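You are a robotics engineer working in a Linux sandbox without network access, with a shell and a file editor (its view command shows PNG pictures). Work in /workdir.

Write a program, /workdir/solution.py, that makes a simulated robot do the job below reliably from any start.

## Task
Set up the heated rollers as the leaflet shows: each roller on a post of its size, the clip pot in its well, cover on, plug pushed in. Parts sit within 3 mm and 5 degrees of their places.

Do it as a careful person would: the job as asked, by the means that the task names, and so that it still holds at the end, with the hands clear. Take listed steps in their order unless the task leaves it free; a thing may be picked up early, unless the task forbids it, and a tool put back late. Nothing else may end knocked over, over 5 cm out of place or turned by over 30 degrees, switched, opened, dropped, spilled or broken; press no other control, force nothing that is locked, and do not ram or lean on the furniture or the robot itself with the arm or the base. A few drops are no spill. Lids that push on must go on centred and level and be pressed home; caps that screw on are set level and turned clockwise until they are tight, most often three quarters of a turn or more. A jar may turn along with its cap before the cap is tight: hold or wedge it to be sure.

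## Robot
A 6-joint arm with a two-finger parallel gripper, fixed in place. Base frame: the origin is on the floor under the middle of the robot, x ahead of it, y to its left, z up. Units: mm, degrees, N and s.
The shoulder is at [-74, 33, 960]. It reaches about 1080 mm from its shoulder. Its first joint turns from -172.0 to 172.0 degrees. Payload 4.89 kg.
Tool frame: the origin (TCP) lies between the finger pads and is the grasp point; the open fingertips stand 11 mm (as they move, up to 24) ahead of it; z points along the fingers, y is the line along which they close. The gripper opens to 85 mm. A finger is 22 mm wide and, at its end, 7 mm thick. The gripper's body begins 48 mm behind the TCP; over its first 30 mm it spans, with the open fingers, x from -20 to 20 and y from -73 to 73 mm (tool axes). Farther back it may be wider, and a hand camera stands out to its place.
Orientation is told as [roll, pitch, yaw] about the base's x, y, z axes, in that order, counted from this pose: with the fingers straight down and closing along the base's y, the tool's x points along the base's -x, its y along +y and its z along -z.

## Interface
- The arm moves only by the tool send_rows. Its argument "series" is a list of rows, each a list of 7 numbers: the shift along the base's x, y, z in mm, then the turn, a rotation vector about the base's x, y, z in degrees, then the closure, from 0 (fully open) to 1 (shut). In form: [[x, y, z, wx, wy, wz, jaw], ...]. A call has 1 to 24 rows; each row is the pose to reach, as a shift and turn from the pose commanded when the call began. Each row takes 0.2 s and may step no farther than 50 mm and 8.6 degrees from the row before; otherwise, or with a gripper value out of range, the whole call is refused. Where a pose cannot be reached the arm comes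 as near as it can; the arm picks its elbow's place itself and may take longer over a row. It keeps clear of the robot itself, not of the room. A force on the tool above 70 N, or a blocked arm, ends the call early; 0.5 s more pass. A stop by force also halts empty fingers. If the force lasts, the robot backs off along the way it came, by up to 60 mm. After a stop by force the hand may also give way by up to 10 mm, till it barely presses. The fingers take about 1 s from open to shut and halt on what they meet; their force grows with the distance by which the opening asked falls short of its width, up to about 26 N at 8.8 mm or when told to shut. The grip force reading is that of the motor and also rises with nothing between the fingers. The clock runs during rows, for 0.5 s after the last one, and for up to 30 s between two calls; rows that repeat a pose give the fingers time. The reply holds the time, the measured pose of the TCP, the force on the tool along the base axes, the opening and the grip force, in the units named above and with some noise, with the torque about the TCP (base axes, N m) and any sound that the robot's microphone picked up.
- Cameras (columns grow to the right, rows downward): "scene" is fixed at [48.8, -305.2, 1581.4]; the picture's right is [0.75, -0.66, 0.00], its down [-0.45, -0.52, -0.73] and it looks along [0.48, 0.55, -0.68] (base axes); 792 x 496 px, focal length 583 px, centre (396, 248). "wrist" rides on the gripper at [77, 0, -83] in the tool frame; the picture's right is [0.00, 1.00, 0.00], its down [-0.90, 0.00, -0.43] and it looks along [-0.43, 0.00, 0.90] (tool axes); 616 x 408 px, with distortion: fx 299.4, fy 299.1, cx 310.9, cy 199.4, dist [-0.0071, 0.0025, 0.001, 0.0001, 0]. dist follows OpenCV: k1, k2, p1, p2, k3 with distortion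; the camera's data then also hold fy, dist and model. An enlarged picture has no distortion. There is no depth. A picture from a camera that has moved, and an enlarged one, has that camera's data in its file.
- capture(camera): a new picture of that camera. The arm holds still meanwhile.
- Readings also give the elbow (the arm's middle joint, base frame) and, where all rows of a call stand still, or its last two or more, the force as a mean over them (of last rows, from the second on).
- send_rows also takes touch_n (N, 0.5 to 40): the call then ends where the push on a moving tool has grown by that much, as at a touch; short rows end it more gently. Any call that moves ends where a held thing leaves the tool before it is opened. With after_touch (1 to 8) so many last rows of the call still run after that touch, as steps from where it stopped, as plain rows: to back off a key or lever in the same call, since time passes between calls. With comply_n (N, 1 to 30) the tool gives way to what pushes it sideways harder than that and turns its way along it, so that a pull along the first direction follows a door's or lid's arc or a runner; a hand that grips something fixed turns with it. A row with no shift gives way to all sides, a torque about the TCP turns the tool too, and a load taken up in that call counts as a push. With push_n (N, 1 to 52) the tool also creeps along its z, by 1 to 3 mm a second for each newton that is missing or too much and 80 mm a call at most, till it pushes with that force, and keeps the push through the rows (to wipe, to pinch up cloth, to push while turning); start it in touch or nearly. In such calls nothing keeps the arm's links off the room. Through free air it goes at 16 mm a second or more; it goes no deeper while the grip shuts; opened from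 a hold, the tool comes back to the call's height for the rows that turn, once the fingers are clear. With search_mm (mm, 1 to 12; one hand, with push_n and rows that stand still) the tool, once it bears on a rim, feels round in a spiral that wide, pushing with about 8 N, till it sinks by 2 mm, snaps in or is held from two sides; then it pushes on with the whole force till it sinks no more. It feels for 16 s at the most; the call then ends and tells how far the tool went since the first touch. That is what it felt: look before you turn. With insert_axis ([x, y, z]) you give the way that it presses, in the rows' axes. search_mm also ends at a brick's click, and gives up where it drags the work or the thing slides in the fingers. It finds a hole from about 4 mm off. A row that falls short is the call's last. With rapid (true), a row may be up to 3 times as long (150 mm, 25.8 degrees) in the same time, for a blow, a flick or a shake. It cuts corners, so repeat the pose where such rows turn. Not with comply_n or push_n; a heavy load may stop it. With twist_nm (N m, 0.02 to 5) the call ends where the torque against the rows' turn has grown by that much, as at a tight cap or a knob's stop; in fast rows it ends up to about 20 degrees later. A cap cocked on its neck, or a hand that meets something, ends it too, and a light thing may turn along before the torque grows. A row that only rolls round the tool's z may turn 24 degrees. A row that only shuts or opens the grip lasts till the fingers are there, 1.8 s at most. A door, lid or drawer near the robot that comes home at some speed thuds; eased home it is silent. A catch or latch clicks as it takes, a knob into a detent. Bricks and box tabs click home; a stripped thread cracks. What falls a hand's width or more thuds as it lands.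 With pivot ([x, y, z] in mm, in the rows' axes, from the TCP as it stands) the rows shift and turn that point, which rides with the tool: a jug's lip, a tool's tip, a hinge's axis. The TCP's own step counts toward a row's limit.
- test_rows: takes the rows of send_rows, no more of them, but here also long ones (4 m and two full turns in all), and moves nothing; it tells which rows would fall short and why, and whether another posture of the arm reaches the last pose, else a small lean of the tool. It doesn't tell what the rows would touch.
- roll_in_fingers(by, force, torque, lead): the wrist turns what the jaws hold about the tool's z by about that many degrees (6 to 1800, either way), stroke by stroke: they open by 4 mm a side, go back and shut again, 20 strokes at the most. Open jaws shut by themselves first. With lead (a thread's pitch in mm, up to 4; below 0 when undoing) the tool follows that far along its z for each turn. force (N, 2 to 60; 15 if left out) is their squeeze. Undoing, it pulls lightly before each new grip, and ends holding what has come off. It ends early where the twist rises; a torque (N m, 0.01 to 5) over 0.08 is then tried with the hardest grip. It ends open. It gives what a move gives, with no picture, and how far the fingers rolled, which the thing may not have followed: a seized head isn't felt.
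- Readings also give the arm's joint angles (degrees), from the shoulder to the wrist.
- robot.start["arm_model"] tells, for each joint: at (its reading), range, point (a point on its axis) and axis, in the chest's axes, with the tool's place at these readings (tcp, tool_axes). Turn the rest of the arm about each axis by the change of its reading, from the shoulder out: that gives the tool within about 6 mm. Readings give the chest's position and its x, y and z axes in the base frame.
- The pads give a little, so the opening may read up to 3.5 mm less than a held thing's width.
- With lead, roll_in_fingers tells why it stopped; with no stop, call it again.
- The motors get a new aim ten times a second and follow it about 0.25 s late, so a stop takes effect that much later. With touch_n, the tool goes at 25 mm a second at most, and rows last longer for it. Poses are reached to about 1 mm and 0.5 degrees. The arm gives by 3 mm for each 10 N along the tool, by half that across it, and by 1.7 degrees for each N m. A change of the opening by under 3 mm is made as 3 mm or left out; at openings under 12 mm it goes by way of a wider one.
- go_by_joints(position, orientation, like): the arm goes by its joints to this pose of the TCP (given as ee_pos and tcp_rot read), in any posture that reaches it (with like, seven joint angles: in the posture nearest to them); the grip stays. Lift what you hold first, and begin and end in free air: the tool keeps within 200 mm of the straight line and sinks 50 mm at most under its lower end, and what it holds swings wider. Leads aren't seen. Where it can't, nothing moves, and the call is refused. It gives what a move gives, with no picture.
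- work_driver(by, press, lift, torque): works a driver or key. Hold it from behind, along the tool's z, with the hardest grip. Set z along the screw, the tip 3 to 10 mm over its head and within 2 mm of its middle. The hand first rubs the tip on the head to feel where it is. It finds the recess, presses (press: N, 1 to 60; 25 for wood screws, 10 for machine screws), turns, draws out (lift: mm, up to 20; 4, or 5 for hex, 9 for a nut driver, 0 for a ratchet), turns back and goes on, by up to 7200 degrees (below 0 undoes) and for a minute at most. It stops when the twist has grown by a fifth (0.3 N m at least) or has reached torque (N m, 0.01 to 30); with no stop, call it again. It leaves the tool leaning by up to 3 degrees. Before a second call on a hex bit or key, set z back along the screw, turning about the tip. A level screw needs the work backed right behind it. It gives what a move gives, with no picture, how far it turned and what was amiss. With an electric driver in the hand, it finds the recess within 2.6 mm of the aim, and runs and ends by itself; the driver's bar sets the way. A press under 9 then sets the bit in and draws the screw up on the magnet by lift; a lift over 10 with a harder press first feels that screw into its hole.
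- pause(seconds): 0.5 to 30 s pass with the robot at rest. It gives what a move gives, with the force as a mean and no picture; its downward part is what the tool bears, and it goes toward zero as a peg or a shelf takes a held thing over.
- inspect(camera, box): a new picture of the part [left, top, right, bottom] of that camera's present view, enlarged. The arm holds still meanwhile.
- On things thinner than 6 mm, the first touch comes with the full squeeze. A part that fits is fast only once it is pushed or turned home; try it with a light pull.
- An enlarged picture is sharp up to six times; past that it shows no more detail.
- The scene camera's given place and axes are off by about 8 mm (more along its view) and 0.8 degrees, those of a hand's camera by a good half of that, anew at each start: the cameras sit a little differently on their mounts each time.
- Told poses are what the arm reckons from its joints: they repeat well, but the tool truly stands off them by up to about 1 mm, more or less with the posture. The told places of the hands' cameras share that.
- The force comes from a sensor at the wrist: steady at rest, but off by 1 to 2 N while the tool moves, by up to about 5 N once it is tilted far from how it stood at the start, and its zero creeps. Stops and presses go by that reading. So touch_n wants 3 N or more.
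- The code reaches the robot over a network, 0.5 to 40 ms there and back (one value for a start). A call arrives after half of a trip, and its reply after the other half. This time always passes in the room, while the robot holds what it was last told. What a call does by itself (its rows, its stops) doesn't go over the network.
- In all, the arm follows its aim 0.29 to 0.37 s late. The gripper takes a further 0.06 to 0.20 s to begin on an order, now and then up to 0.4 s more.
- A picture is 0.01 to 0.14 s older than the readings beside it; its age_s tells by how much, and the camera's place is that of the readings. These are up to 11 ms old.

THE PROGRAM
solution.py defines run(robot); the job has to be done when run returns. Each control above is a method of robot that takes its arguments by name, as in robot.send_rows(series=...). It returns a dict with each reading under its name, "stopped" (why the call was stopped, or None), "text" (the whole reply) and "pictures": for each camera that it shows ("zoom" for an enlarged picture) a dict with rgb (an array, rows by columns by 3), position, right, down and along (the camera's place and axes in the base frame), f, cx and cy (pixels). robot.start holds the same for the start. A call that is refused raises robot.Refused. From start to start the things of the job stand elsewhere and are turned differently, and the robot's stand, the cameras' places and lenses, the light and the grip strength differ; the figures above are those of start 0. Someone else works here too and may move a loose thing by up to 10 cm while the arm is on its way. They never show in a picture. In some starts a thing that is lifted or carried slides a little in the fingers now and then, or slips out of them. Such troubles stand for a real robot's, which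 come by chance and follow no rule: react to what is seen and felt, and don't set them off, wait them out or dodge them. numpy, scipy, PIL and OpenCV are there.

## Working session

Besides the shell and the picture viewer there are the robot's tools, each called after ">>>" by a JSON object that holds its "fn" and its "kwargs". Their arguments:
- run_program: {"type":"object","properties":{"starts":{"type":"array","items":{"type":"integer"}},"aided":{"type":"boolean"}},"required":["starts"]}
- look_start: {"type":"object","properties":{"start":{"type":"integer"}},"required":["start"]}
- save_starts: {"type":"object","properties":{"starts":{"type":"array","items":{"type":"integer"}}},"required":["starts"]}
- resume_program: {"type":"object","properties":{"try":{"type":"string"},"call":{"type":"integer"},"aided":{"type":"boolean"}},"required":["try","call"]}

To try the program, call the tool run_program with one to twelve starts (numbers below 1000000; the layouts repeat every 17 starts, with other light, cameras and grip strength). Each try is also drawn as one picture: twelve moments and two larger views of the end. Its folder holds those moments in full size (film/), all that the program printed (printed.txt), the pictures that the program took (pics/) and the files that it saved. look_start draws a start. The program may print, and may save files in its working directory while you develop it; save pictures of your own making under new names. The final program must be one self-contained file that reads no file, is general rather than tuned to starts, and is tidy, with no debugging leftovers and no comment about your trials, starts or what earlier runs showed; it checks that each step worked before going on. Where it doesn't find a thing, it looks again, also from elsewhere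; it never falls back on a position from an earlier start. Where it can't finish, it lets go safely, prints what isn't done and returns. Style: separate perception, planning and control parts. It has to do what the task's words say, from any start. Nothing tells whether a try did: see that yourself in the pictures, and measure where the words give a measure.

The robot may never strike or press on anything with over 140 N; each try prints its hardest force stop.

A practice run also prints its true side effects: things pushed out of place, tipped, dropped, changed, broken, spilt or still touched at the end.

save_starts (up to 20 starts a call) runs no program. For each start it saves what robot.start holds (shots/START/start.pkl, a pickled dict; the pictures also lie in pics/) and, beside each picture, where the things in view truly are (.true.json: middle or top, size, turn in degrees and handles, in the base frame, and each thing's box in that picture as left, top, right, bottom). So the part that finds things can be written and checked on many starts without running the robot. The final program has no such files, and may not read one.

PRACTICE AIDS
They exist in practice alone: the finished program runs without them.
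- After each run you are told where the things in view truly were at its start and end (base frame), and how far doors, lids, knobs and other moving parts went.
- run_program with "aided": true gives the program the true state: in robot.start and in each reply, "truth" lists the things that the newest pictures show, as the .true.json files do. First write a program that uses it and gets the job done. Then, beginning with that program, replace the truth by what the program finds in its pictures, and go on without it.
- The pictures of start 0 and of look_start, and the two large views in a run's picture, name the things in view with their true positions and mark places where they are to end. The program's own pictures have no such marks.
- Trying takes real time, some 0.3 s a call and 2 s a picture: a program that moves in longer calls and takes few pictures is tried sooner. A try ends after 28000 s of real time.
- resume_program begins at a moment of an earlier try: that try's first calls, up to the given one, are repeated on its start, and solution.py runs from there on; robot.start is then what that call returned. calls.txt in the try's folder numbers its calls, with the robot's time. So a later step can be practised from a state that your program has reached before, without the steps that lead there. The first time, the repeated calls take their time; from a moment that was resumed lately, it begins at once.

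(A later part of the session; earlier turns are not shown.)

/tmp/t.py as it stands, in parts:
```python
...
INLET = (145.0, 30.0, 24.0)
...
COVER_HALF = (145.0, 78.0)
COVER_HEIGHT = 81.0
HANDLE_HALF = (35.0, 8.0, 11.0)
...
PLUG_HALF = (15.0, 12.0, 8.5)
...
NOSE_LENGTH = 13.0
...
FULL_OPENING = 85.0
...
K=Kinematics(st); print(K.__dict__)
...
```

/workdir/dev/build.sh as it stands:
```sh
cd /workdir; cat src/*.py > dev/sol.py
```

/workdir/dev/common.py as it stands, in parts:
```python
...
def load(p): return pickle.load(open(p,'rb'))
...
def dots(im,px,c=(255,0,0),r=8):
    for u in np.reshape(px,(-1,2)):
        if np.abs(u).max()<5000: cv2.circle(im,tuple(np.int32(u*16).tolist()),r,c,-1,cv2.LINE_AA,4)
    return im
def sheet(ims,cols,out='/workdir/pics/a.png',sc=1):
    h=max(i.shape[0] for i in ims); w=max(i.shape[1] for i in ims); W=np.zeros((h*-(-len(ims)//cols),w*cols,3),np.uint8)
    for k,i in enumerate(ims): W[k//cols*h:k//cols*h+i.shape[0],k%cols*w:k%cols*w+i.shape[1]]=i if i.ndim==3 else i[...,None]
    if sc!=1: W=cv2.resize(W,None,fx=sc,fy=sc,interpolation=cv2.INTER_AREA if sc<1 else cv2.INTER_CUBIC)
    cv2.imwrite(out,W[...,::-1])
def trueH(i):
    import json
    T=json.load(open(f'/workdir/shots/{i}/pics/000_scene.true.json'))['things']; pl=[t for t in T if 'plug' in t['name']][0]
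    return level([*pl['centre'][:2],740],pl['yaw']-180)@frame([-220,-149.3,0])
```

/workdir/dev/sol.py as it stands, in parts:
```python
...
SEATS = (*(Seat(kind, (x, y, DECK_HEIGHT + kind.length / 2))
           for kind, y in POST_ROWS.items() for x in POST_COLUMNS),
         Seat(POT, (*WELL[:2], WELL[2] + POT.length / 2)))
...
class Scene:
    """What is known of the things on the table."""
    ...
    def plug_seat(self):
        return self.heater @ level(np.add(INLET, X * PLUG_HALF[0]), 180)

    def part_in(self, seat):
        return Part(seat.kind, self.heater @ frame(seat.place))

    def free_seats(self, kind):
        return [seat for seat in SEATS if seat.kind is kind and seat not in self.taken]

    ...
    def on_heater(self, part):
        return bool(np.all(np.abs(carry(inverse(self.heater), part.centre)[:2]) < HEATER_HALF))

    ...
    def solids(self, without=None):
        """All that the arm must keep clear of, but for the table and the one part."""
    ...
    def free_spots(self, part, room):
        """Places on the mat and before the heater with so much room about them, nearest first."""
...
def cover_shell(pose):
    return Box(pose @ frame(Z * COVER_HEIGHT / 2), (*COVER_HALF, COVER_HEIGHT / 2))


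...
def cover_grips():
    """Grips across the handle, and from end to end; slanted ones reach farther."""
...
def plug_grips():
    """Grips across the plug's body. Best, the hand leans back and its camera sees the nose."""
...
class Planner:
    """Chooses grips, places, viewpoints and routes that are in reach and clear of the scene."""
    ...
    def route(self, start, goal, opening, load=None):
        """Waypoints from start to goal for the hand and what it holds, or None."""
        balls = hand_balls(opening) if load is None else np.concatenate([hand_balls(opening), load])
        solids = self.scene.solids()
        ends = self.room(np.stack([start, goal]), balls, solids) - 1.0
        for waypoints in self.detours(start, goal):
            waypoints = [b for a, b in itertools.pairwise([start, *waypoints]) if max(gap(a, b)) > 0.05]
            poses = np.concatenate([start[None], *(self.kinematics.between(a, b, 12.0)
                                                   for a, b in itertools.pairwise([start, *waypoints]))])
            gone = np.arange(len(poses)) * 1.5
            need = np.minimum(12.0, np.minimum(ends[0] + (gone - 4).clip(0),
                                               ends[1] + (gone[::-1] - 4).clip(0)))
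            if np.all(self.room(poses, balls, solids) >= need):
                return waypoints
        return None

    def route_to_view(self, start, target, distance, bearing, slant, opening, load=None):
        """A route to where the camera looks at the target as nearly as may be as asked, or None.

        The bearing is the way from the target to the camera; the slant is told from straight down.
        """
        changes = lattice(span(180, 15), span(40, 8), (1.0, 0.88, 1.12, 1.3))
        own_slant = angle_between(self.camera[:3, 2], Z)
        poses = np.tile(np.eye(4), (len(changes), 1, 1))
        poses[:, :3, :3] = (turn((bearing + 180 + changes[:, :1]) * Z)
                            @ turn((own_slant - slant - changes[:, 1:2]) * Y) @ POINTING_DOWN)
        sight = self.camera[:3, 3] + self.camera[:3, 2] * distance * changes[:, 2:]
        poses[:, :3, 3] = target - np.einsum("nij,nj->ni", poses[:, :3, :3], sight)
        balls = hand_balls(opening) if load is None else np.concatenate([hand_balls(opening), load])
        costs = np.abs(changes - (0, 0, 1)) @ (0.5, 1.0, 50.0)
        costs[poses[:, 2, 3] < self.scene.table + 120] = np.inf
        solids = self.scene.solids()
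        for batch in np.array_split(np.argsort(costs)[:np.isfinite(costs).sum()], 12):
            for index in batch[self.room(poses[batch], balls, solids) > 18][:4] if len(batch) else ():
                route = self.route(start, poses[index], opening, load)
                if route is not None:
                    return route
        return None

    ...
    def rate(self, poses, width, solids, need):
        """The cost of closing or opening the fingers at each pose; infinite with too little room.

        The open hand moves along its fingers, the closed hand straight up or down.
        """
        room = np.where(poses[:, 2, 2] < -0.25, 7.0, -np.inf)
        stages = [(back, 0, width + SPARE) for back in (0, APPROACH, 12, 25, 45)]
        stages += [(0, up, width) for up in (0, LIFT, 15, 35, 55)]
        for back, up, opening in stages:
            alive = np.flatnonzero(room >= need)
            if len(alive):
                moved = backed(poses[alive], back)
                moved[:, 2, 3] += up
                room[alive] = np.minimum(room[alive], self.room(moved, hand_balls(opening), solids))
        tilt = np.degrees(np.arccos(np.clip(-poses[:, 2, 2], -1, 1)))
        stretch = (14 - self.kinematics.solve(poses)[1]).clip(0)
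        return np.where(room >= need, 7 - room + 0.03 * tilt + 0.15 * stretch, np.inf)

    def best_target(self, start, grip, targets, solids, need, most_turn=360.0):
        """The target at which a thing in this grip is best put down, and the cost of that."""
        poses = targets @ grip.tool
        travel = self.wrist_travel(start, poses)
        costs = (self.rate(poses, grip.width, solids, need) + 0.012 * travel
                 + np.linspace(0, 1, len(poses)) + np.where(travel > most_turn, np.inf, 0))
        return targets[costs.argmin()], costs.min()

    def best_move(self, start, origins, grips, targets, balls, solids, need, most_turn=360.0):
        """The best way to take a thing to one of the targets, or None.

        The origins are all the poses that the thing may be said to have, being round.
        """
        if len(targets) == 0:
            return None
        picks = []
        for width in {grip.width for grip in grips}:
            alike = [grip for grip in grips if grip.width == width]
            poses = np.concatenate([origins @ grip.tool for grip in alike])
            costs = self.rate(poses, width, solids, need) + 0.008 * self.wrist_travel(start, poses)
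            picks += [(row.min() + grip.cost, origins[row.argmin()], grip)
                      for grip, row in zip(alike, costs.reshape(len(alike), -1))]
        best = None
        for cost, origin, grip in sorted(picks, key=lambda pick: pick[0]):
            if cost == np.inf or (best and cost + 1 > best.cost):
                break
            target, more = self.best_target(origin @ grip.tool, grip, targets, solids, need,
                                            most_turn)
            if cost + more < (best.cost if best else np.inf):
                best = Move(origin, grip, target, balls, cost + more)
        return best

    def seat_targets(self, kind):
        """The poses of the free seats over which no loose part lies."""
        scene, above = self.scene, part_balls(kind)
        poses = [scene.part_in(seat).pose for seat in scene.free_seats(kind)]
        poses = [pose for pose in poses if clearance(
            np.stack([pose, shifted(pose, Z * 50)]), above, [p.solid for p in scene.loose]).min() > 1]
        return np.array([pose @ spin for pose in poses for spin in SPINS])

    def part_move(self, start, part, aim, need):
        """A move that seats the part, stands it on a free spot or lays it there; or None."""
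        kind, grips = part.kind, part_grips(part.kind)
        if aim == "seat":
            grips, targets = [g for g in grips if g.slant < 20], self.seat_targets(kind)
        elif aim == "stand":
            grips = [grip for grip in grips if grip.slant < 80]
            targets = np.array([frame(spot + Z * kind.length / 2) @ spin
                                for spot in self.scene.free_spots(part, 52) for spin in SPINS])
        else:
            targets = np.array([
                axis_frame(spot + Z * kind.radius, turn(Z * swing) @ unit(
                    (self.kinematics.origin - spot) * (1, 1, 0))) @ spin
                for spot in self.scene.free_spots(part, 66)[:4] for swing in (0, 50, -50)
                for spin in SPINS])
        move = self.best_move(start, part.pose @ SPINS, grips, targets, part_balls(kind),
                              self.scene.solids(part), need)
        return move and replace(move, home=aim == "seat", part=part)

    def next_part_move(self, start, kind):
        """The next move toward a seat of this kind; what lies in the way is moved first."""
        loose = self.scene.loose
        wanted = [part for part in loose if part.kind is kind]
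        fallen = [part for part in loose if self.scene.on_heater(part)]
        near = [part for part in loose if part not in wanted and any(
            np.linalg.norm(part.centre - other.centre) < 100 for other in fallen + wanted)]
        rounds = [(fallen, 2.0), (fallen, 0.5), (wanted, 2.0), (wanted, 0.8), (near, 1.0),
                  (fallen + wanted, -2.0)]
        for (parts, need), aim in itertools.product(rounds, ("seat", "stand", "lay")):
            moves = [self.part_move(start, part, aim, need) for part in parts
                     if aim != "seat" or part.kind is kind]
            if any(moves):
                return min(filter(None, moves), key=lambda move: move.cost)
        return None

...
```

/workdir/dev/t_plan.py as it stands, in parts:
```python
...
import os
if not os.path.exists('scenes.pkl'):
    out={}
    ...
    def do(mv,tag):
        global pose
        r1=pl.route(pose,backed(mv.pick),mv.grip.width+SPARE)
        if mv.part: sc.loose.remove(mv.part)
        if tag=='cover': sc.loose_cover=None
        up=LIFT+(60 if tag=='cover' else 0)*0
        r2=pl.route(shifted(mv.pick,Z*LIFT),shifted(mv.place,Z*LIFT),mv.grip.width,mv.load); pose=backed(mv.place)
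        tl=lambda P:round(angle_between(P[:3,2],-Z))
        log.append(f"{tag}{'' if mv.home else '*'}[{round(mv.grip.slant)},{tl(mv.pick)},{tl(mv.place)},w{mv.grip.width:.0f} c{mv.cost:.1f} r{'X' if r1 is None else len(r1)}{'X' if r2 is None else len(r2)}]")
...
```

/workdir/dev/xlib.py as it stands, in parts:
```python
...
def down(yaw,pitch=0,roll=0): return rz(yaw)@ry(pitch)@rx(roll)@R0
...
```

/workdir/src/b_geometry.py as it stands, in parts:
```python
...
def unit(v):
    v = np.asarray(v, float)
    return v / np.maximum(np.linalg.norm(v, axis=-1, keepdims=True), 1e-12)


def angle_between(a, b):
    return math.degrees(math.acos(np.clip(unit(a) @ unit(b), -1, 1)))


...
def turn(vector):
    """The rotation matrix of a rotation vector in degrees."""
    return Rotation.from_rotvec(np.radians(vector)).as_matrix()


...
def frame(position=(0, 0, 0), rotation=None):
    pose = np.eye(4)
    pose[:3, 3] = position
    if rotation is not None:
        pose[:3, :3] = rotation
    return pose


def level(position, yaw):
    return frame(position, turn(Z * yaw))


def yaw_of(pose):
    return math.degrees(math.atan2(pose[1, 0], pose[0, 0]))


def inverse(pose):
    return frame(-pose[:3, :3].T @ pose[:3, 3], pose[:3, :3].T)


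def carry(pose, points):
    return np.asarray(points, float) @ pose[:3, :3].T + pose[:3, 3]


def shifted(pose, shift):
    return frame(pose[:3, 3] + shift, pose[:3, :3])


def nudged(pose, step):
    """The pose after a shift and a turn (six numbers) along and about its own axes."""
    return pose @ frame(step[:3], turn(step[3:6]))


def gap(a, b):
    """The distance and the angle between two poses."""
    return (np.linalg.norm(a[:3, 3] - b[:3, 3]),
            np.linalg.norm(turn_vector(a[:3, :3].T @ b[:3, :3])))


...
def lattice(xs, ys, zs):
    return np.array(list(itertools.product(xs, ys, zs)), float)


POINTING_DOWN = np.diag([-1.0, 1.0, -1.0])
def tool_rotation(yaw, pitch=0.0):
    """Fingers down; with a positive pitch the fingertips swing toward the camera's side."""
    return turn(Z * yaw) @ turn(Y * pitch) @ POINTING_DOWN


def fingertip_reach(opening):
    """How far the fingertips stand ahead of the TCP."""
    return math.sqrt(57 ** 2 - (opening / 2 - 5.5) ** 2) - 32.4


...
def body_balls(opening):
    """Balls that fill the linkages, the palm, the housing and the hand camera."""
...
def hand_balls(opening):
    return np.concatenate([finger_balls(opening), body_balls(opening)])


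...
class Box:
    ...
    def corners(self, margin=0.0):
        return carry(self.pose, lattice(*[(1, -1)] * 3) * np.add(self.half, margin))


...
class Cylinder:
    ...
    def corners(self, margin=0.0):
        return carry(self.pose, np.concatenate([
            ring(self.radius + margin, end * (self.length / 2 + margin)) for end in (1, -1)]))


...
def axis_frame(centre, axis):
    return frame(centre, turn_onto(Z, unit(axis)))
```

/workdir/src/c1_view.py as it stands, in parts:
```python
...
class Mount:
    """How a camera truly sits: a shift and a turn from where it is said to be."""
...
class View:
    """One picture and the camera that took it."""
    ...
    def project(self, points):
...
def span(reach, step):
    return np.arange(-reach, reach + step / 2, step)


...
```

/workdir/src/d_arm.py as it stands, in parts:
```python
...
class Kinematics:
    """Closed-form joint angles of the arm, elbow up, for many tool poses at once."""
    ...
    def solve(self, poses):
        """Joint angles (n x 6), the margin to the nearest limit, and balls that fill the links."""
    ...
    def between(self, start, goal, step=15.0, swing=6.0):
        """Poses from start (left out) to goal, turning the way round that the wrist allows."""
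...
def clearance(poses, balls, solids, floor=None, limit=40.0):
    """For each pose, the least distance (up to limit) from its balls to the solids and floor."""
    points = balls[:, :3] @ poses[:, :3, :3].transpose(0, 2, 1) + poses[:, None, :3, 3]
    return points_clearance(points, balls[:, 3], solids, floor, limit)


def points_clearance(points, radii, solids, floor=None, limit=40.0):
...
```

```bash
cd /workdir/dev && cat > t_p2.py <<'E'
from common import *
SC=pickle.load(open('scenes.pkl','rb'))
for lay in (7,12):
    d,parts,st,cam=SC[lay]; sc=Scene(**d); sc.taken=list(SEATS); K=Kinematics(st); pl=Planner(K,cam,sc); print(lay,K.upper_arm,K.forearm,K.offset,K.hand,K.wrist,(inverse(sc.heater)@sc.loose_cover)[:2,3],yaw_of(inverse(sc.heater)@sc.loose_cover))
    def show(P,w,sol):
        j,m,b=K.solve(P[None]); return f"j{j[0].round()} m{m[0]:.0f} hand{clearance(P[None],hand_balls(w+10),sol,sc.table)[0]:.1f} rate{pl.rate(P[None],w,sol,1.5)[0]:.1f}"
    if lay==7:
      sol=[*replace(sc,loose_cover=None).solids(),cover_shell(sc.loose_cover)]
      for g in cover_grips():
        P=sc.loose_cover@g.tool
        if K.solve(P[None])[0][0,2]>0: print('cover',g.width,round(g.slant),show(P,g.width,sol))
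    sc.covered=True; sol=sc.solids()
    for g,(yaw,lean) in zip(plug_grips(),itertools.product((180,0),range(-40,31,5))):
        if lean%10==0 or lean==15: print(yaw,lean,show(sc.loose_plug@g.tool,24,sol),'|',show(sc.plug_seat@g.tool,24,sol),'|',show(sc.heater@level((210,30,8.5),180)@g.tool,24,sol)[-20:])
E
python3 t_p2.py
```

```text
7 425.0426488065595 392.04089067696816 134.01011999999997 242.05021 100.0076982047254 [347.99  66.09] 88.38846376820494
180 -40 j[-62.  78.  32. 132.  55. -55.] m20 hand2.8 rateinf | j[-50.  59.  73. 165. 114.  33.] m41 hand-51.3 rateinf | 41 hand-48.1 rateinf
180 -30 j[-60.  81.  20. 117.  64. -56.] m8 hand2.9 rate6.6 | j[-52.  58.  69. 151. 108.  34.] m47 hand-65.3 rateinf | 42 hand-49.8 rateinf
180 -20 j[-58.  89.   0. 100.  73. -56.] m-12 hand3.0 rateinf | j[-54.  58.  63. 137. 102.  34.] m47 hand-45.3 rateinf | 41 hand-60.8 rateinf
180 -10 j[-55.  88.   0.  93.  82. -55.] m-12 hand3.0 rateinf | j[-56.  60.  54. 123.  96.  34.] m42 hand-27.8 rateinf | 30 hand-43.3 rateinf
180 0 j[-53.  87.   0.  87.  90. -53.] m-12 hand3.0 rateinf | j[-57.  65.  42. 107.  90.  33.] m30 hand-13.6 rateinf | 12 hand-29.1 rateinf
180 10 j[-51.  86.   0.  80.  98. -51.] m-12 hand3.0 rateinf | j[-59.  73.  24.  88.  85.  31.] m12 hand0.7 rateinf | 12 hand-12.7 rateinf
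180 15 j[-50.  86.   0.  77. 101. -49.] m-12 hand3.0 rateinf | j[-60.  84.   0.  71.  83.  29.] m-12 hand5.6 rateinf | -12 hand-0.4 rateinf
180 20 j[-49.  86.   0.  73. 105. -47.] m-12 hand3.0 rateinf | j[-60.  84.   0.  67.  80.  28.] m-12 hand5.9 rateinf | m-12 hand3.0 rateinf
180 30 j[-47.  87.   0.  66. 112. -43.] m-12 hand2.9 rateinf | j[-62.  85.   0.  58.  76.  25.] m-12 hand6.9 rateinf | m-12 hand2.9 rateinf
0 -40 j[-62.  78.  32. 132.  55. 125.] m20 hand2.8 rateinf | j[ -50.   59.   73.  165.  114. -147.] m23 hand-55.9 rateinf | 20 hand-49.6 rateinf
0 -30 j[-60.  81.  20. 117.  64. 124.] m8 hand2.9 rate6.6 | j[ -52.   58.   69.  151.  108. -146.] m24 hand-45.9 rateinf | 22 hand-54.1 rateinf
0 -20 j[-58.  89.   0. 100.  73. 124.] m-12 hand3.0 rateinf | j[ -54.   58.   63.  137.  102. -146.] m24 hand-35.6 rateinf | 22 hand-37.9 rateinf
0 -10 j[-55.  88.   0.  93.  82. 125.] m-12 hand3.0 rateinf | j[ -56.   60.   54.  123.   96. -146.] m24 hand-21.8 rateinf | 22 hand-18.4 rateinf
0 0 j[-53.  87.   0.  87.  90. 127.] m-12 hand3.0 rateinf | j[ -57.   65.   42.  107.   90. -147.] m23 hand-5.6 rateinf |  m12 hand3.0 rate5.1
0 10 j[-51.  86.   0.  80.  98. 129.] m-12 hand3.0 rateinf | j[ -59.   73.   24.   88.   85. -149.] m12 hand1.9 rateinf | m-12 hand3.0 rateinf
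0 15 j[-50.  86.   0.  77. 101. 131.] m-12 hand3.0 rateinf | j[ -60.   84.    0.   71.   83. -151.] m-12 hand5.2 rateinf | m-12 hand3.0 rateinf
0 20 j[-49.  86.   0.  73. 105. 133.] m-12 hand3.0 rateinf | j[ -60.   84.    0.   67.   80. -152.] m-12 hand5.9 rateinf | m-12 hand3.0 rateinf
0 30 j[-47.  87.   0.  66. 112. 137.] m-12 hand2.9 rateinf | j[ -62.   85.    0.   58.   76. -155.] m-12 hand6.9 rateinf | m-12 hand2.9 rateinf
12 424.96473178466925 391.9760833838492 133.97027000000003 242.04574999999997 100.03920676000375 [348.68 -40.01] 84.08052518975475
180 -40 j[  6.  54.  89. 176.  66. -32.] m39 hand2.8 rateinf | j[ 25.  46.  98. 159. 127.  65.] m28 hand-51.3 rateinf | 29 hand-48.1 rateinf
180 -30 j[  8.  52.  84. 161.  72. -33.] m47 hand2.9 rateinf | j[ 22.  43.  97. 152. 117.  64.] m38 hand-65.3 rateinf | 39 hand-49.8 rateinf
180 -20 j[ 10.  53.  77. 146.  79. -34.] m52 hand3.0 rate5.4 | j[ 19.  41.  95. 145. 108.  62.] m47 hand-45.3 rateinf | 48 hand-60.8 rateinf
180 -10 j[ 12.  55.  67. 131.  85. -33.] m50 hand3.0 rate5.1 | j[ 15.  41.  92. 138.  99.  60.] m56 hand-27.8 rateinf | 57 hand-43.3 rateinf
180 0 j[ 13.  60.  56. 115.  90. -32.] m44 hand3.0 rate4.8 | j[ 12.  41.  89. 131.  90.  57.] m61 hand-13.6 rateinf | 60 hand-29.1 rateinf
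180 10 j[ 15.  66.  40.  98.  95. -30.] m28 hand3.0 rate5.1 | j[  9.  43.  85. 122.  82.  53.] m57 hand0.7 rateinf | 57 hand-12.7 rateinf
180 15 j[ 16.  71.  29.  87.  97. -28.] m17 hand3.0 rateinf | j[  7.  44.  83. 117.  78.  51.] m53 hand5.6 rate2.1 | m54 hand-0.4 rateinf
180 20 j[ 16.  81.   9.  72.  99. -27.] m-3 hand3.0 rateinf | j[  6.  45.  80. 112.  75.  49.] m50 hand5.9 rate1.9 |  m50 hand3.0 rate5.4
180 30 j[ 18.  86.   0.  59. 103. -24.] m-12 hand2.9 rateinf | j[  3.  48.  74. 102.  68.  44.] m43 hand6.9 rate1.4 |  m44 hand2.9 rate5.7
0 -40 j[  6.  54.  89. 176.  66. 148.] m22 hand2.8 rateinf | j[  25.   46.   98.  159.  127. -115.] m28 hand-55.9 rateinf | 29 hand-49.6 rateinf
0 -30 j[  8.  52.  84. 161.  72. 147.] m23 hand2.9 rateinf | j[  22.   43.   97.  152.  117. -116.] m38 hand-45.9 rateinf | 39 hand-54.1 rateinf
0 -20 j[ 10.  53.  77. 146.  79. 146.] m24 hand3.0 rate5.4 | j[  19.   41.   95.  145.  108. -118.] m47 hand-35.6 rateinf | 48 hand-37.9 rateinf
0 -10 j[ 12.  55.  67. 131.  85. 147.] m23 hand3.0 rate5.1 | j[  15.   41.   92.  138.   99. -120.] m50 hand-21.8 rateinf | 46 hand-18.4 rateinf
0 0 j[ 13.  60.  56. 115.  90. 148.] m22 hand3.0 rate4.8 | j[  12.   41.   89.  131.   90. -123.] m47 hand-5.6 rateinf |  m44 hand3.0 rate4.8
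0 10 j[ 15.  66.  40.  98.  95. 150.] m20 hand3.0 rate5.1 | j[   9.   43.   85.  122.   82. -127.] m43 hand1.9 rate5.4 |  m40 hand3.0 rate5.1
0 15 j[ 16.  71.  29.  87.  97. 152.] m17 hand3.0 rateinf | j[   7.   44.   83.  117.   78. -129.] m41 hand5.2 rate2.3 |  m38 hand3.0 rate5.3
0 20 j[ 16.  81.   9.  72.  99. 153.] m-3 hand3.0 rateinf | j[   6.   45.   80.  112.   75. -131.] m39 hand5.9 rate1.9 |  m36 hand3.0 rate5.4
0 30 j[ 18.  86.   0.  59. 103. 156.] m-12 hand2.9 rateinf | j[   3.   48.   74.  102.   68. -136.] m34 hand6.9 rate1.4 |  m32 hand2.9 rate5.7
```

```bash
cd /workdir && cat > src/e2_grips.py <<'E'


@dataclass(eq=False)
class Grip:
    """A way to hold a thing: the tool's pose in the thing's frame, and how little it is liked."""
    tool: np.ndarray
    width: float
    cost: float = 0.0

    @staticmethod
    def at(tips, pointing, closing, width, cost=0.0):
        """The grip with the fingertips at this point, pointing this way."""
        rotation = np.stack([np.cross(closing, pointing), closing, pointing], 1)
        return Grip(frame(tips - pointing * fingertip_reach(width), rotation), width, cost)

    @property
    def slant(self):
        """The angle between the fingers and the thing's own down."""
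        return angle_between(self.tool[:3, 2], -Z)


@dataclass(eq=False)
class Handling:
    """How a sort of thing is taken and carried."""
    name: str
    grips: list
    balls: np.ndarray  # that fill it, in its own frame
    outline: callable
    lift: float  # it goes straight up, and comes straight down, by so much
    most_turn: float = 360.0


def as_balls(points, radius=0.0):
    return np.column_stack([points, np.full(len(points), radius)])


@cache
def part_handling(kind):
    """A part is gripped across its middle line, from any slant, or else from end to end."""
    body, width = Cylinder(np.eye(4), kind.radius, kind.length), 2 * kind.radius
    line = span(kind.length / 2 - 1, 1.0)[:, None] * Z
    grips = [Grip.at(X * bite, X, side * Z, kind.length, 8.0) for side in (1, -1) for bite in (8, 3)]
    for slant, height, bite in itertools.product(range(-165, 166, 15), (17, 8, 0, -8, -17),
                                                 (13, 8, 3)):
        pointing = turn(Y * slant) @ -Z
        grip = Grip.at(Z * height + pointing * bite, pointing, Y, width)
        across, _, deep = (fingertip_reach(width) * Z - carry(inverse(grip.tool), line)).T
        contact = np.sum((np.abs(across) < 10) & (deep > 1.5) & (deep < 35))
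        if contact >= 14 and clearance(grip.tool[None], body_balls(width), [body])[0] > 4:
            grip.cost = 0.2 * abs(contact - 25) + 0.3 * max(0, 8 - bite) + 0.04 * abs(slant)
            grips.append(grip)
    core = np.linspace(-1, 1, 4)[:, None] * Z * (kind.length / 2 - kind.radius)
    balls = np.concatenate([as_balls(core, kind.radius), as_balls(body.corners()[::2])])
    return Handling(kind.name, grips, balls, partial(part_outline, kind), 78.0)


@cache
def cover_handling():
    """The cover is gripped across its handle, or from end to end; slanted grips reach farther."""
    grips = []
    for yaw, slant in itertools.product((0, 90, 180, 270), range(-60, 61, 10)):
        _, closing, pointing = tool_rotation(yaw, slant).T
        level_part = pointing * (1, 1, 0)
        tips = Z * (COVER_HEIGHT + 3 + 11 * np.linalg.norm(level_part)) + 8 * level_part
        half, cost = (HANDLE_HALF[0], 4.0) if yaw % 180 else (HANDLE_HALF[1], 0.0)
        grips.append(Grip.at(tips, pointing, closing, 2 * half, cost + 0.1 * abs(slant)))
    points = lattice(*(np.linspace(-half, half, round(half / 14)) for half in COVER_HALF),
                     (0, COVER_HEIGHT))
    return Handling("cover", grips, as_balls(points), cover_outline, 86.0)


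@cache
def plug_handling():
    """The plug is gripped across its body. It is not turned far, lest its cord wind up."""
    grips = []
    for yaw, lean, back in itertools.product((180, 0), range(-40, 31, 5), (1, 7)):
        _, closing, pointing = tool_rotation(yaw, lean if yaw else -lean).T
        tips = np.array([-back, 0, 2.2 - PLUG_HALF[2] + 11 * abs(pointing[0])])
        cost = 0.05 * abs(lean - 20) + 0.3 * back + (0 if yaw else 2)
        grips.append(Grip.at(tips, pointing, closing, 2 * PLUG_HALF[1], cost))
    points = lattice((-PLUG_HALF[0], 0, PLUG_HALF[0] + NOSE_LENGTH),
                     *((-half, half) for half in PLUG_HALF[1:]))
    return Handling("plug", grips, as_balls(points), plug_outline, 30.0, 180.0)


@dataclass(eq=False)
class Move:
    """A thing taken by a grip from its origin to its target; `home` if that is where it belongs."""
    handling: Handling
    origin: np.ndarray
    grip: Grip
    target: np.ndarray
    cost: float
    home: bool = False
    part: Part = None

    @property
    def pick(self):
        return self.origin @ self.grip.tool

    @property
    def place(self):
        return self.target @ self.grip.tool

    @property
    def load(self):
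        """Balls that fill the held thing, in the tool's frame."""
        balls = self.handling.balls
        return np.column_stack([carry(inverse(self.grip.tool), balls[:, :3]), balls[:, 3]])

    def above(self, pose):
        return shifted(pose, Z * self.handling.lift)
E
cat > src/e3_planner.py <<'E'


APPROACH = 70.0  # the open hand comes in and leaves so far along its fingers
SPARE = 10.0  # the fingers open so much wider than what they take
SPINS = np.stack([level((0, 0, 0), spin) for spin in range(0, 360, 15)])
NO_LOAD = np.zeros((0, 4))


def backed(pose, distance=APPROACH):
    return pose @ frame(-Z * distance)


class Planner:
    """Chooses routes, viewpoints, grips and places that are in reach and clear of the scene."""

    def __init__(self, kinematics, camera, scene):
        self.kinematics, self.camera, self.scene = kinematics, camera, scene

    def room(self, poses, balls, solids):
        """For each pose, the least of the hand's room, the links' room and the joints' margin."""
        _, margin, links = self.kinematics.solve(poses)
        radii, floor = np.full(links.shape[1], Kinematics.LINK_RADIUS + 5), self.scene.table
        return np.minimum.reduce([2 * margin, clearance(poses, balls, solids, floor),
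                                  points_clearance(links, radii, solids, floor)])

    def wrist_angle(self, poses):
        return self.kinematics.solve(np.reshape(poses, (-1, 4, 4)))[0][:, 5]

    # ---- Routes and viewpoints

    def detours(self, start, goal):
        """Lists of waypoints, the shortest first: straight, over the top, round by the base."""
        yield [goal]
        heights = max(start[2, 3], goal[2, 3]) + np.array([0, 40, 90, 160])
        for height in heights:
            yield [shifted(pose, Z * (height - pose[2, 3])) for pose in (start, goal)] + [goal]
        straight = self.kinematics.between(start, goal, 4.0)
        for height, share, pull in itertools.product(heights, (0.5, 0.15, 0.85), (90, 200)):
            middle = straight[int(share * len(straight))]
            inward = unit((self.kinematics.origin - middle[:3, 3]) * (1, 1, 0))
            middle = shifted(middle, inward * pull + Z * (height - middle[2, 3]))
            yield [middle, goal]
            yield [shifted(start, Z * 40), middle, shifted(goal, Z * 40), goal]

    def route(self, start, goal, opening, load=NO_LOAD):
        """Waypoints from start to goal for the hand and what it holds, or None."""
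        balls, solids = np.concatenate([hand_balls(opening), load]), self.scene.solids()
        ends = self.room(np.stack([start, goal]), balls, solids) - 1.0
        for waypoints in self.detours(start, goal):
            legs = [leg for leg in itertools.pairwise([start, *waypoints]) if max(gap(*leg)) > 0.05]
            poses = np.concatenate([start[None], *(self.kinematics.between(*leg, 12) for leg in legs)])
            gained = (np.arange(len(poses)) * 1.5 - 4).clip(0)
            need = np.minimum(ends[0] + gained, ends[1] + gained[::-1]).clip(max=12)
            if np.all(self.room(poses, balls, solids) >= need):
                return [waypoint for _, waypoint in legs]
        return None

    def route_to_view(self, start, target, distance, bearing, slant, opening, load=NO_LOAD):
        """A route to where the camera looks at the target as nearly as may be as asked, or None.

        The bearing is the way from the target to the camera; the slant is told from straight down.
        """
        changes = lattice(span(180, 15), span(40, 8), (1.0, 0.88, 1.12, 1.3))
        changes = changes[np.argsort(np.abs(changes - (0, 0, 1)) @ (0.5, 1.0, 50.0))]
        pitches = angle_between(self.camera[:3, 2], Z) - slant - changes[:, 1:2]
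        poses = np.tile(np.eye(4), (len(changes), 1, 1))
        poses[:, :3, :3] = (turn((bearing + 180 + changes[:, :1]) * Z) @ turn(pitches * Y)
                            @ POINTING_DOWN)
        sight = self.camera[:3, 3] + self.camera[:3, 2] * distance * changes[:, 2:]
        poses[:, :3, 3] = target - np.einsum("nij,nj->ni", poses[:, :3, :3], sight)
        balls, solids = np.concatenate([hand_balls(opening), load]), self.scene.solids()
        for batch in np.array_split(poses, 16):
            free = (self.room(batch, balls, solids) > 18) & (batch[:, 2, 3] > self.scene.table + 110)
            for pose in batch[free][:3]:
                route = self.route(start, pose, opening, load)
                if route is not None:
                    return route
        return None

    # ---- Taking and putting

    def rate(self, poses, width, lift, solids, need):
        """The cost of closing or opening the fingers at each pose; infinite with too little room.

        The open hand moves along its fingers, the closed hand straight up or down.
        """
        room = np.where(poses[:, 2, 2] < -0.25, 7.0, -np.inf)
        stages = [(share * APPROACH, 0, width + SPARE) for share in (0, 1, 0.17, 0.35, 0.6)]
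        stages += [(0, share * lift, width) for share in (0, 1, 0.2, 0.45, 0.7)]
        for back, up, opening in stages:
            alive = np.flatnonzero(room >= need)
            if len(alive):
                moved = frame(Z * up) @ backed(poses[alive], back)
                room[alive] = np.minimum(room[alive], self.room(moved, hand_balls(opening), solids))
        tilt = np.degrees(np.arccos(np.clip(-poses[:, 2, 2], -1, 1)))
        stretch = (14 - self.kinematics.solve(poses)[1]).clip(0)
        return np.where(room >= need, 7 - room + 0.03 * tilt + 0.15 * stretch, np.inf)

    def best_target(self, start, handling, grip, targets, solids, need):
        """The target at which a thing in this grip is best put down, and the cost of that."""
        poses = targets @ grip.tool
        turned = np.abs(self.wrist_angle(poses) - self.wrist_angle(start))
        costs = (self.rate(poses, grip.width, handling.lift, solids, need) + 0.012 * turned
                 + np.linspace(0, 1, len(poses)))
        costs[turned > handling.most_turn] = np.inf
        return targets[costs.argmin()], costs.min()

    def best_move(self, start, handling, origins, targets, solids, need):
        """The best way to take a thing to one of the targets, or None.

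        The origins are all the poses that the thing may be said to have, if it is round.
        """
        picks = []
        for width in {grip.width for grip in handling.grips}:
            grips = [grip for grip in handling.grips if grip.width == width]
            poses = np.concatenate([origins @ grip.tool for grip in grips])
            costs = (self.rate(poses, width, handling.lift, solids, need)
                     + 0.008 * np.abs(self.wrist_angle(poses) - self.wrist_angle(start)))
            picks += [(row.min() + grip.cost, origins[row.argmin()], grip)
                      for grip, row in zip(grips, costs.reshape(len(grips), -1))]
        best, least = None, np.inf
        for cost, origin, grip in sorted(picks, key=lambda pick: pick[0]):
            if len(targets) and cost + 1 < least:
                target, more = self.best_target(origin @ grip.tool, handling, grip, targets, solids,
                                                need)
                if cost + more < least:
                    best, least = Move(handling, origin, grip, target, cost + more), cost + more
        return best

    def seat_targets(self, kind):
        """The poses of the free seats over which no loose part lies."""
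        loose = [part.solid for part in self.scene.loose]
        poses = [self.scene.part_in(seat).pose for seat in self.scene.free_seats(kind)]
        return np.array([pose @ spin for pose in poses if clearance(
            np.stack([pose, shifted(pose, Z * 50)]), part_handling(kind).balls, loose).min() > 1
                         for spin in SPINS])

    def part_move(self, start, part, aim, need):
        """A move that seats the part, stands it on a free spot or lays it there; or None."""
        kind, handling = part.kind, part_handling(part.kind)
        if aim == "seat":
            most_slant, targets = 20, self.seat_targets(kind)
        elif aim == "stand":
            most_slant, targets = 80, np.array([
                frame(spot + Z * kind.length / 2) @ spin
                for spot in self.scene.free_spots(part, 52) for spin in SPINS])
        else:
            most_slant, targets = 180, np.array([
                axis_frame(spot + Z * kind.radius,
                           turn(Z * swing) @ ((self.kinematics.origin - spot) * (1, 1, 0))) @ spin
                for spot in self.scene.free_spots(part, 66)[:4] for swing in (0, 50, -50)
                for spin in SPINS])
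        handling = replace(handling, grips=[g for g in handling.grips if g.slant < most_slant])
        move = self.best_move(start, handling, part.pose @ SPINS, targets, self.scene.solids(part),
                              need)
        return move and replace(move, home=aim == "seat", part=part)

    def next_part_move(self, start, kind):
        """The next move toward a seat of this kind; what lies in the way is moved first."""
        loose = self.scene.loose
        wanted = [part for part in loose if part.kind is kind]
        fallen = [part for part in loose if self.scene.on_heater(part)]
        near = [part for part in loose if part not in wanted and any(
            np.linalg.norm(part.centre - other.centre) < 100 for other in fallen + wanted)]
        rounds = [(fallen, 2.0), (fallen, 0.5), (wanted, 2.0), (wanted, 0.8), (near, 1.0),
                  (fallen + wanted, -2.0)]
        for (parts, need), aim in itertools.product(rounds, ("seat", "stand", "lay")):
            moves = [self.part_move(start, part, aim, need) for part in parts
                     if aim != "seat" or part.kind is kind]
            if any(moves):
                return min(filter(None, moves), key=lambda move: move.cost)
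        return None

    def cover_move(self, start):
        scene = self.scene
        solids = [*replace(scene, loose_cover=None).solids(), cover_shell(scene.loose_cover)]
        move = self.best_move(start, cover_handling(), scene.loose_cover[None],
                              scene.cover_seat @ SPINS[::12], solids, 1.5)
        return move and replace(move, home=True)

    def plug_move(self, start):
        """A move to the inlet, or else to a place on the table from which there is such a move."""
        scene, handling, solids = self.scene, plug_handling(), self.scene.solids()
        seat, fitting = scene.plug_seat, []
        for grip in handling.grips:
            poses = np.stack([seat, shifted(seat, -seat[:3, 0] * LEAST_RUN_UP)]) @ grip.tool
            if np.all(np.isfinite(self.rate(poses, grip.width, 5.0, solids, 1.5))):
                fitting.append(grip)

        def homing(origin):
            return self.best_move(start, replace(handling, grips=fitting), origin[None], seat[None],
                                  solids, 1.5)

        if move := homing(scene.loose_plug):
            return replace(move, home=True)
        places = lattice((50, 90, 10), (-60, -110, 0, 60), (0, 45, 90))
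        rests = [scene.heater @ level((INLET[0] + away + 40, INLET[1] + aside, PLUG_HALF[2]),
                                      180 + swing) for away, aside, swing in places]
        return self.best_move(start, handling, scene.loose_plug[None],
                              np.array([rest for rest in rests if homing(rest)]), solids, 1.5)
E
sed -i 's/^SPINS = /LEAST_RUN_UP = 28.0  # the plug comes straight at the inlet for so far\nSPINS = /' src/e3_planner.py
sed -i 's/^        up=LIFT.*$//; s/shifted(mv.pick,Z\*LIFT),shifted(mv.place,Z\*LIFT)/mv.above(mv.pick),mv.above(mv.place)/' dev/t_plan.py
cd dev && python3 t_plan.py 0 7 12 | sed 's/.*cover/cover/'
```

```text
cover[0,0,0,w16 c6.2 r12] plug[20,20,20,w24 c9.5 r21]
7 11.5 l[0,0,0,w38 c0.3 r12] l[0,0,0,w38 c0.2 r11] l[0,0,0,w38 c0.2 r11] l[0,0,0,w38 c0.7 r11] m[0,0,0,w32 c0.3 r12] m[0,0,0,w32 c0.5 r12] m[0,0,0,w32 c1.8 r12] m*[45,28,45,w32 c13.2 r21] m[0,0,0,w32 c2.3 r11] s[0,0,0,w25 c0.1 r12] s[0,0,0,w25 c0.2 r12] s[0,0,0,w25 c0.3 r12] s[15,5,15,w25 c8.6 r22] c[0,0,0,w45 c0.5 r13] NOCOVER NOPLUG
cover[0,0,0,w16 c5.8 r12] plug*[0,0,0,w24 c11.9 r21] plug[20,20,20,w24 c8.7 r11]
```

```bash
cd /workdir/dev && cat > t_p2.py <<'E'
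from common import *
SC=pickle.load(open('scenes.pkl','rb'))
for lay in (7,):
    d,parts,st,cam=SC[lay]; sc=Scene(**d); sc.taken=list(SEATS); K=Kinematics(st); pl=Planner(K,cam,sc); print(lay,(inverse(sc.heater)@sc.loose_cover)[:2,3],yaw_of(inverse(sc.heater)@sc.loose_cover))
    def show(P,w,sol,lift):
        j,m,b=K.solve(P[None]); c=P[:3,3]-K.hand*P[:3,2]-K.origin
        return f"j{j[0].round()} r{np.hypot(*c[:2]):.0f} z{c[2]:.0f} m{m[0]:.0f} hand{clearance(P[None],hand_balls(w+10),sol,sc.table)[0]:.1f} rate{pl.rate(P[None],w,lift,sol,1.5)[0]:.1f}"
    sol=[*replace(sc,loose_cover=None).solids(),cover_shell(sc.loose_cover)]
    for g in cover_handling().grips:
        P=sc.loose_cover@g.tool
        if np.hypot(*(P[:3,3]-K.hand*P[:3,2]-K.origin)[:2])<960: print('cover',g.width,round(g.slant),show(P,g.width,sol,86))
    sc.covered=True; sol=sc.solids()
    for g,(yaw,lean,back) in zip(plug_handling().grips,itertools.product((180,0),range(-40,31,5),(1,7))):
        if 0<=lean<=10: print(yaw,lean,back,show(sc.plug_seat@g.tool,24,sol,5),'|',show(shifted(sc.plug_seat,sc.heater[:3,0]*28)@g.tool,24,sol,5)[-34:])
E
python3 t_p2.py; grep -A16 -e '--- 7 ' ../truth_all.txt | tail -3
```

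```text
7 [347.99  66.09] 88.38846376820494
cover 16.0 60 j[-73.  93.   0. 121.  35. -57.] r918 z6 m-12 hand-21.2 rateinf
cover 16.0 50 j[-72.  90.   0. 111.  44. -61.] r930 z43 m-12 hand3.3 rateinf
cover 16.0 40 j[-70.  87.   0. 104.  53. -63.] r945 z75 m-12 hand3.3 rateinf
cover 70.0 30 j[ -57.   87.    0.  112.  106. -150.] r942 z93 m-12 hand5.9 rateinf
cover 70.0 40 j[ -56.   89.    0.  123.  112. -151.] r916 z69 m-12 hand5.6 rateinf
cover 70.0 50 j[ -55.   86.   13.  142.  117. -154.] r894 z38 m1 hand5.2 rateinf
cover 70.0 60 j[ -54.   89.   14.  157.  122. -159.] r876 z2 m2 hand4.7 rateinf
cover 16.0 40 j[-70.  87.   0. 104.  53. 117.] r945 z75 m-12 hand3.3 rateinf
cover 16.0 50 j[-72.  90.   0. 111.  44. 119.] r930 z43 m-12 hand3.3 rateinf
cover 16.0 60 j[-73.  93.   0. 121.  35. 123.] r918 z6 m-12 hand3.2 rateinf
cover 70.0 60 j[-54.  89.  14. 157. 122.  21.] r876 z2 m2 hand4.7 rateinf
cover 70.0 50 j[-55.  86.  13. 142. 117.  26.] r894 z38 m1 hand5.2 rateinf
cover 70.0 40 j[-56.  89.   0. 123. 112.  29.] r916 z69 m-12 hand5.6 rateinf
cover 70.0 30 j[-57.  87.   0. 112. 106.  30.] r942 z93 m-12 hand5.9 rateinf
180 0 1 j[-57.  65.  42. 107.  90.  33.] r869 z64 m30 hand-13.6 rateinf | 2.] r891 z64 m21 hand-13.6 rateinf
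180 0 7 j[-58.  66.  41. 106.  90.  32.] r874 z64 m29 hand-13.6 rateinf | 1.] r895 z64 m19 hand-13.6 rateinf
180 5 1 j[-58.  68.  35.  99.  87.  32.] r887 z64 m23 hand-5.9 rateinf | 31.] r908 z64 m10 hand-5.9 rateinf
180 5 7 j[-58.  69.  32.  97.  87.  31.] r891 z64 m20 hand-5.9 rateinf |  31.] r913 z64 m6 hand-5.9 rateinf
180 10 1 j[-59.  73.  24.  88.  85.  31.] r905 z61 m12 hand0.7 rateinf | 30.] r926 z61 m-12 hand0.7 rateinf
180 10 7 j[-59.  75.  21.  87.  85.  30.] r909 z61 m9 hand0.7 rateinf | 30.] r931 z61 m-12 hand0.7 rateinf
0 0 1 j[ -57.   65.   42.  107.   90. -147.] r869 z64 m23 hand-5.6 rateinf | 48.] r891 z64 m21 hand-5.5 rateinf
0 0 7 j[ -58.   66.   41.  106.   90. -148.] r874 z64 m22 hand-5.6 rateinf | 49.] r895 z64 m19 hand-4.0 rateinf
0 5 1 j[ -58.   68.   35.   99.   87. -148.] r887 z64 m22 hand-1.3 rateinf | 149.] r908 z64 m10 hand2.3 rateinf
0 5 7 j[ -58.   69.   32.   97.   87. -149.] r891 z64 m20 hand-1.3 rateinf | -149.] r913 z64 m6 hand6.1 rateinf
0 10 1 j[ -59.   73.   24.   88.   85. -149.] r905 z61 m12 hand1.9 rateinf | 0.] r926 z61 m-12 hand12.3 rateinf
0 10 7 j[ -59.   75.   21.   87.   85. -150.] r909 z61 m9 hand1.9 rateinf | 0.] r931 z61 m-12 hand16.9 rateinf
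    roller [671.0, -838.0, 791.0] 178.0 0 [290.0, 156.0, 103.0]
    heater [754.0, -710.0, 748.0] 90.0 90 [24.0, 17.0, 43.0]
    roller [655.0, -175.0, 744.0] -90.0 0 [270.0, 260.0, 8.0]
```

```bash
cd /workdir && python3 - <<'E'
def sub(path,a,b):
    s=open(path).read(); assert s.count(a)==1,(path,a,s.count(a)); open(path,'w').write(s.replace(a,b))
g='src/e2_grips.py'; p='src/e3_planner.py'
sub(g,'''    most_turn: float = 360.0
''','''    spare: float = 10.0  # the fingers open so much wider than it
    most_turn: float = 360.0
''')
sub(g,'''    """The cover is gripped across its handle, or from end to end; slanted grips reach farther."""
    grips = []
    for yaw, slant in itertools.product((0, 90, 180, 270), range(-60, 61, 10)):
''','''    """The cover is gripped across its handle; slanted grips reach farther."""
    grips = []
    for yaw, slant in itertools.product((0, 180), range(-50, 51, 10)):
''')
sub(g,'''        half, cost = (HANDLE_HALF[0], 4.0) if yaw % 180 else (HANDLE_HALF[1], 0.0)
        grips.append(Grip.at(tips, pointing, closing, 2 * half, cost + 0.1 * abs(slant)))
''','''        grips.append(Grip.at(tips, pointing, closing, 2 * HANDLE_HALF[1], 0.1 * abs(slant)))
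''')
sub(g,'cover_outline, 86.0)','cover_outline, 86.0, spare=48.0)')
sub(g,'plug_outline, 30.0, 180.0)','plug_outline, 30.0, spare=16.0,\n                    most_turn=180.0)')
sub(g,'''    for yaw, lean, back in itertools.product((180, 0), range(-40, 31, 5), (1, 7)):
''','''    for yaw, lean, height in itertools.product((180, 0), range(-40, 31, 5), (2.5, 6.5)):
''')
sub(g,'''        tips = np.array([-back, 0, 2.2 - PLUG_HALF[2] + 11 * abs(pointing[0])])
        cost = 0.05 * abs(lean - 20) + 0.3 * back + (0 if yaw else 2)
''','''        tips = np.array([-1.5, 0, height - PLUG_HALF[2] + 11 * abs(pointing[0])])
        cost = 0.05 * abs(lean - 20) + 1.5 * height + (0 if yaw else 2)
''')
sub(g,'''    def above(self, pose):''','''    @property
    def opening(self):
        return min(FULL_OPENING, self.grip.width + self.handling.spare)

    def above(self, pose):''')
sub(p,'SPARE = 10.0  # the fingers open so much wider than what they take\n','')
sub(p,'def rate(self, poses, width, lift, solids, need):','def rate(self, poses, width, handling, solids, need):')
sub(p,'width + SPARE) for share in (0, 1, 0.17, 0.35, 0.6)]','width + handling.spare)\n                  for share in (0, 1, 0.17, 0.35, 0.6)]')
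sub(p,'(0, share * lift, width)','(0, share * handling.lift, width)')
sub(p,'grip.width, handling.lift, solids','grip.width, handling, solids')
sub(p,'poses, width, handling.lift, solids','poses, width, handling, solids')
sub(p,'grip.width, 5.0, solids','grip.width, handling, solids')
s=open(p).read(); a=s.index('    def cover_move'); b=s.index('    def plug_move')
s=s[:a]+'''    def cover_move(self, start):
        """If the handle cannot be reached squarely, the closing fingers turn the cover a little."""
        scene, handling = self.scene, cover_handling()
        others = replace(scene, loose_cover=None).solids()
        for twist in (0, 15, -15, 30, -30, 42, -42):
            origin = nudged(scene.loose_cover, (0, 0, 0, 0, 0, twist))
            if twist == 0 or clearance(origin[None], handling.balls, others)[0] > 5:
                move = self.best_move(start, handling, origin[None], scene.cover_seat @ SPINS[::12],
                                      [*others, cover_shell(origin)], 1.5)
                if move:
                    return replace(move, home=True)
        return None

'''+s[b:]
open(p,'w').write(s)
E
sed -i 's/mv.grip.width+SPARE/mv.opening/' dev/t_plan.py; cd dev;  python3 t_plan.py 0 7 12 | sed 's/.* c\[/c[/'
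```

```text
c[0,0,0,w45 c0.4 r13] cover[0,0,0,w16 c6.2 r12] plug[20,20,20,w24 c12.2 r21]
c[0,0,0,w45 c0.5 r13] cover[50,50,50,w16 c13.2 r12] NOPLUG
c[0,0,0,w45 c0.7 r13] cover[0,0,0,w16 c5.8 r12] plug[10,10,10,w24 c15.6 r21]
```

```bash
cd /workdir/dev && cat > t_p2.py <<'E'
from common import *
SC=pickle.load(open('scenes.pkl','rb'))
for lay in (7,):
    d,parts,st,cam=SC[lay]; sc=Scene(**d); sc.taken=list(SEATS); K=Kinematics(st); pl=Planner(K,cam,sc); hd=plug_handling()
    def show(P,w,sol):
        j,m,b=K.solve(P[None]); c=P[:3,3]-K.hand*P[:3,2]-K.origin
        return f"e{j[0,2]:.0f} j6 {j[0,5]:.0f} m{m[0]:.0f} hand{clearance(P[None],hand_balls(w+16),sol,sc.table)[0]:.1f} back{clearance(backed(P)[None],hand_balls(w+16),sol,sc.table)[0]:.1f} e{K.solve(backed(P)[None])[0][0,2]:.0f} rate{pl.rate(P[None],w,hd,sol,1.5)[0]:.1f}"
    sc.covered=True; sol=sc.solids()
    for g,(yaw,lean,back) in zip(hd.grips,itertools.product((180,0),range(-40,31,5),(1,7))):
        if 0<=lean<=10: print(yaw,lean,back,show(sc.plug_seat@g.tool,24,sol),'|',show(shifted(sc.plug_seat,sc.heater[:3,0]*28)@g.tool,24,sol))
        if lean<=-30: print(yaw,lean,back,show(sc.loose_plug@g.tool,24,sol))
E
python3 t_p2.py
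```

```text
180 -40 1 e32 j6 -55 m20 hand3.7 back8.6 e44 rateinf
180 -40 7 e32 j6 -55 m20 hand7.7 back10.5 e44 rateinf
180 -35 1 e27 j6 -56 m15 hand3.7 back11.8 e39 rateinf
180 -35 7 e27 j6 -56 m15 hand7.7 back13.1 e39 rateinf
180 -30 1 e20 j6 -56 m8 hand3.8 back14.7 e33 rate6.3
180 -30 7 e20 j6 -56 m8 hand7.8 back15.6 e33 rate2.3
180 0 1 e42 j6 33 m30 hand-13.3 back-1.7 e39 rateinf | e33 j6 32 m21 hand-13.3 back24.8 e28 rateinf
180 0 7 e42 j6 33 m30 hand-9.3 back1.7 e38 rateinf | e33 j6 32 m21 hand-9.3 back25.5 e28 rateinf
180 5 1 e34 j6 32 m22 hand-5.6 back7.8 e27 rateinf | e22 j6 31 m10 hand-5.6 back35.1 e5 rateinf
180 5 7 e34 j6 32 m22 hand-1.6 back9.8 e26 rateinf | e22 j6 31 m10 hand-1.6 back35.8 e3 rateinf
180 10 1 e24 j6 31 m12 hand1.0 back17.8 e0 rateinf | e0 j6 30 m-12 hand1.0 back40.0 e0 rateinf
180 10 7 e23 j6 31 m11 hand4.8 back18.1 e0 rateinf | e0 j6 30 m-12 hand5.0 back40.0 e0 rateinf
0 -40 1 e32 j6 125 m20 hand3.7 back8.6 e44 rateinf
0 -40 7 e32 j6 125 m20 hand7.7 back10.5 e44 rateinf
0 -35 1 e27 j6 124 m15 hand3.7 back11.8 e39 rateinf
0 -35 7 e27 j6 124 m15 hand7.7 back13.1 e39 rateinf
0 -30 1 e20 j6 124 m8 hand3.8 back14.7 e33 rate6.3
0 -30 7 e20 j6 124 m8 hand7.8 back15.6 e33 rate2.3
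0 0 1 e42 j6 -147 m23 hand-5.3 back-1.7 e39 rateinf | e33 j6 -148 m21 hand-5.2 back24.8 e28 rateinf
0 0 7 e42 j6 -147 m23 hand-4.5 back1.7 e38 rateinf | e33 j6 -148 m21 hand-1.2 back25.5 e28 rateinf
0 5 1 e34 j6 -148 m22 hand-1.0 back7.8 e27 rateinf | e22 j6 -149 m10 hand2.8 back35.1 e5 rateinf
0 5 7 e34 j6 -148 m22 hand0.6 back9.8 e26 rateinf | e22 j6 -149 m10 hand6.3 back35.8 e3 rateinf
0 10 1 e24 j6 -149 m12 hand2.2 back17.8 e0 rateinf | e0 j6 -150 m-12 hand12.9 back40.0 e0 rateinf
0 10 7 e23 j6 -149 m11 hand4.8 back18.1 e0 rateinf | e0 j6 -150 m-12 hand15.7 back40.0 e0 rateinf
```

```bash
cd /workdir/dev && cat > t_cord.py <<'E'
from common import *
s=pickle.load(open('../shots/7/start.pkl','rb')); v=View(s['pictures']['scene'],Mount()); H=trueH(7); Hi=inverse(H)
im=cv2.resize(s['pictures']['scene']['rgb'][150:400,450:792],None,fx=3,fy=3,interpolation=cv2.INTER_CUBIC)
for x in range(150,451,50):
  for y in range(-150,451,50):
    p=(v.project(carry(H,(x,y,0)))-(450,150))*3; dots(im,p,r=40 if (x,y)==(250,0) else 20)
for z in range(0,200,25):
  for x in (200,250,300): dots(im,(v.project(carry(H,(x,435,z)))-(450,150))*3,c=(0,0,255),r=20)
sheet([im],1)
E
python3 t_cord.py
```

```text
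(no output)
```

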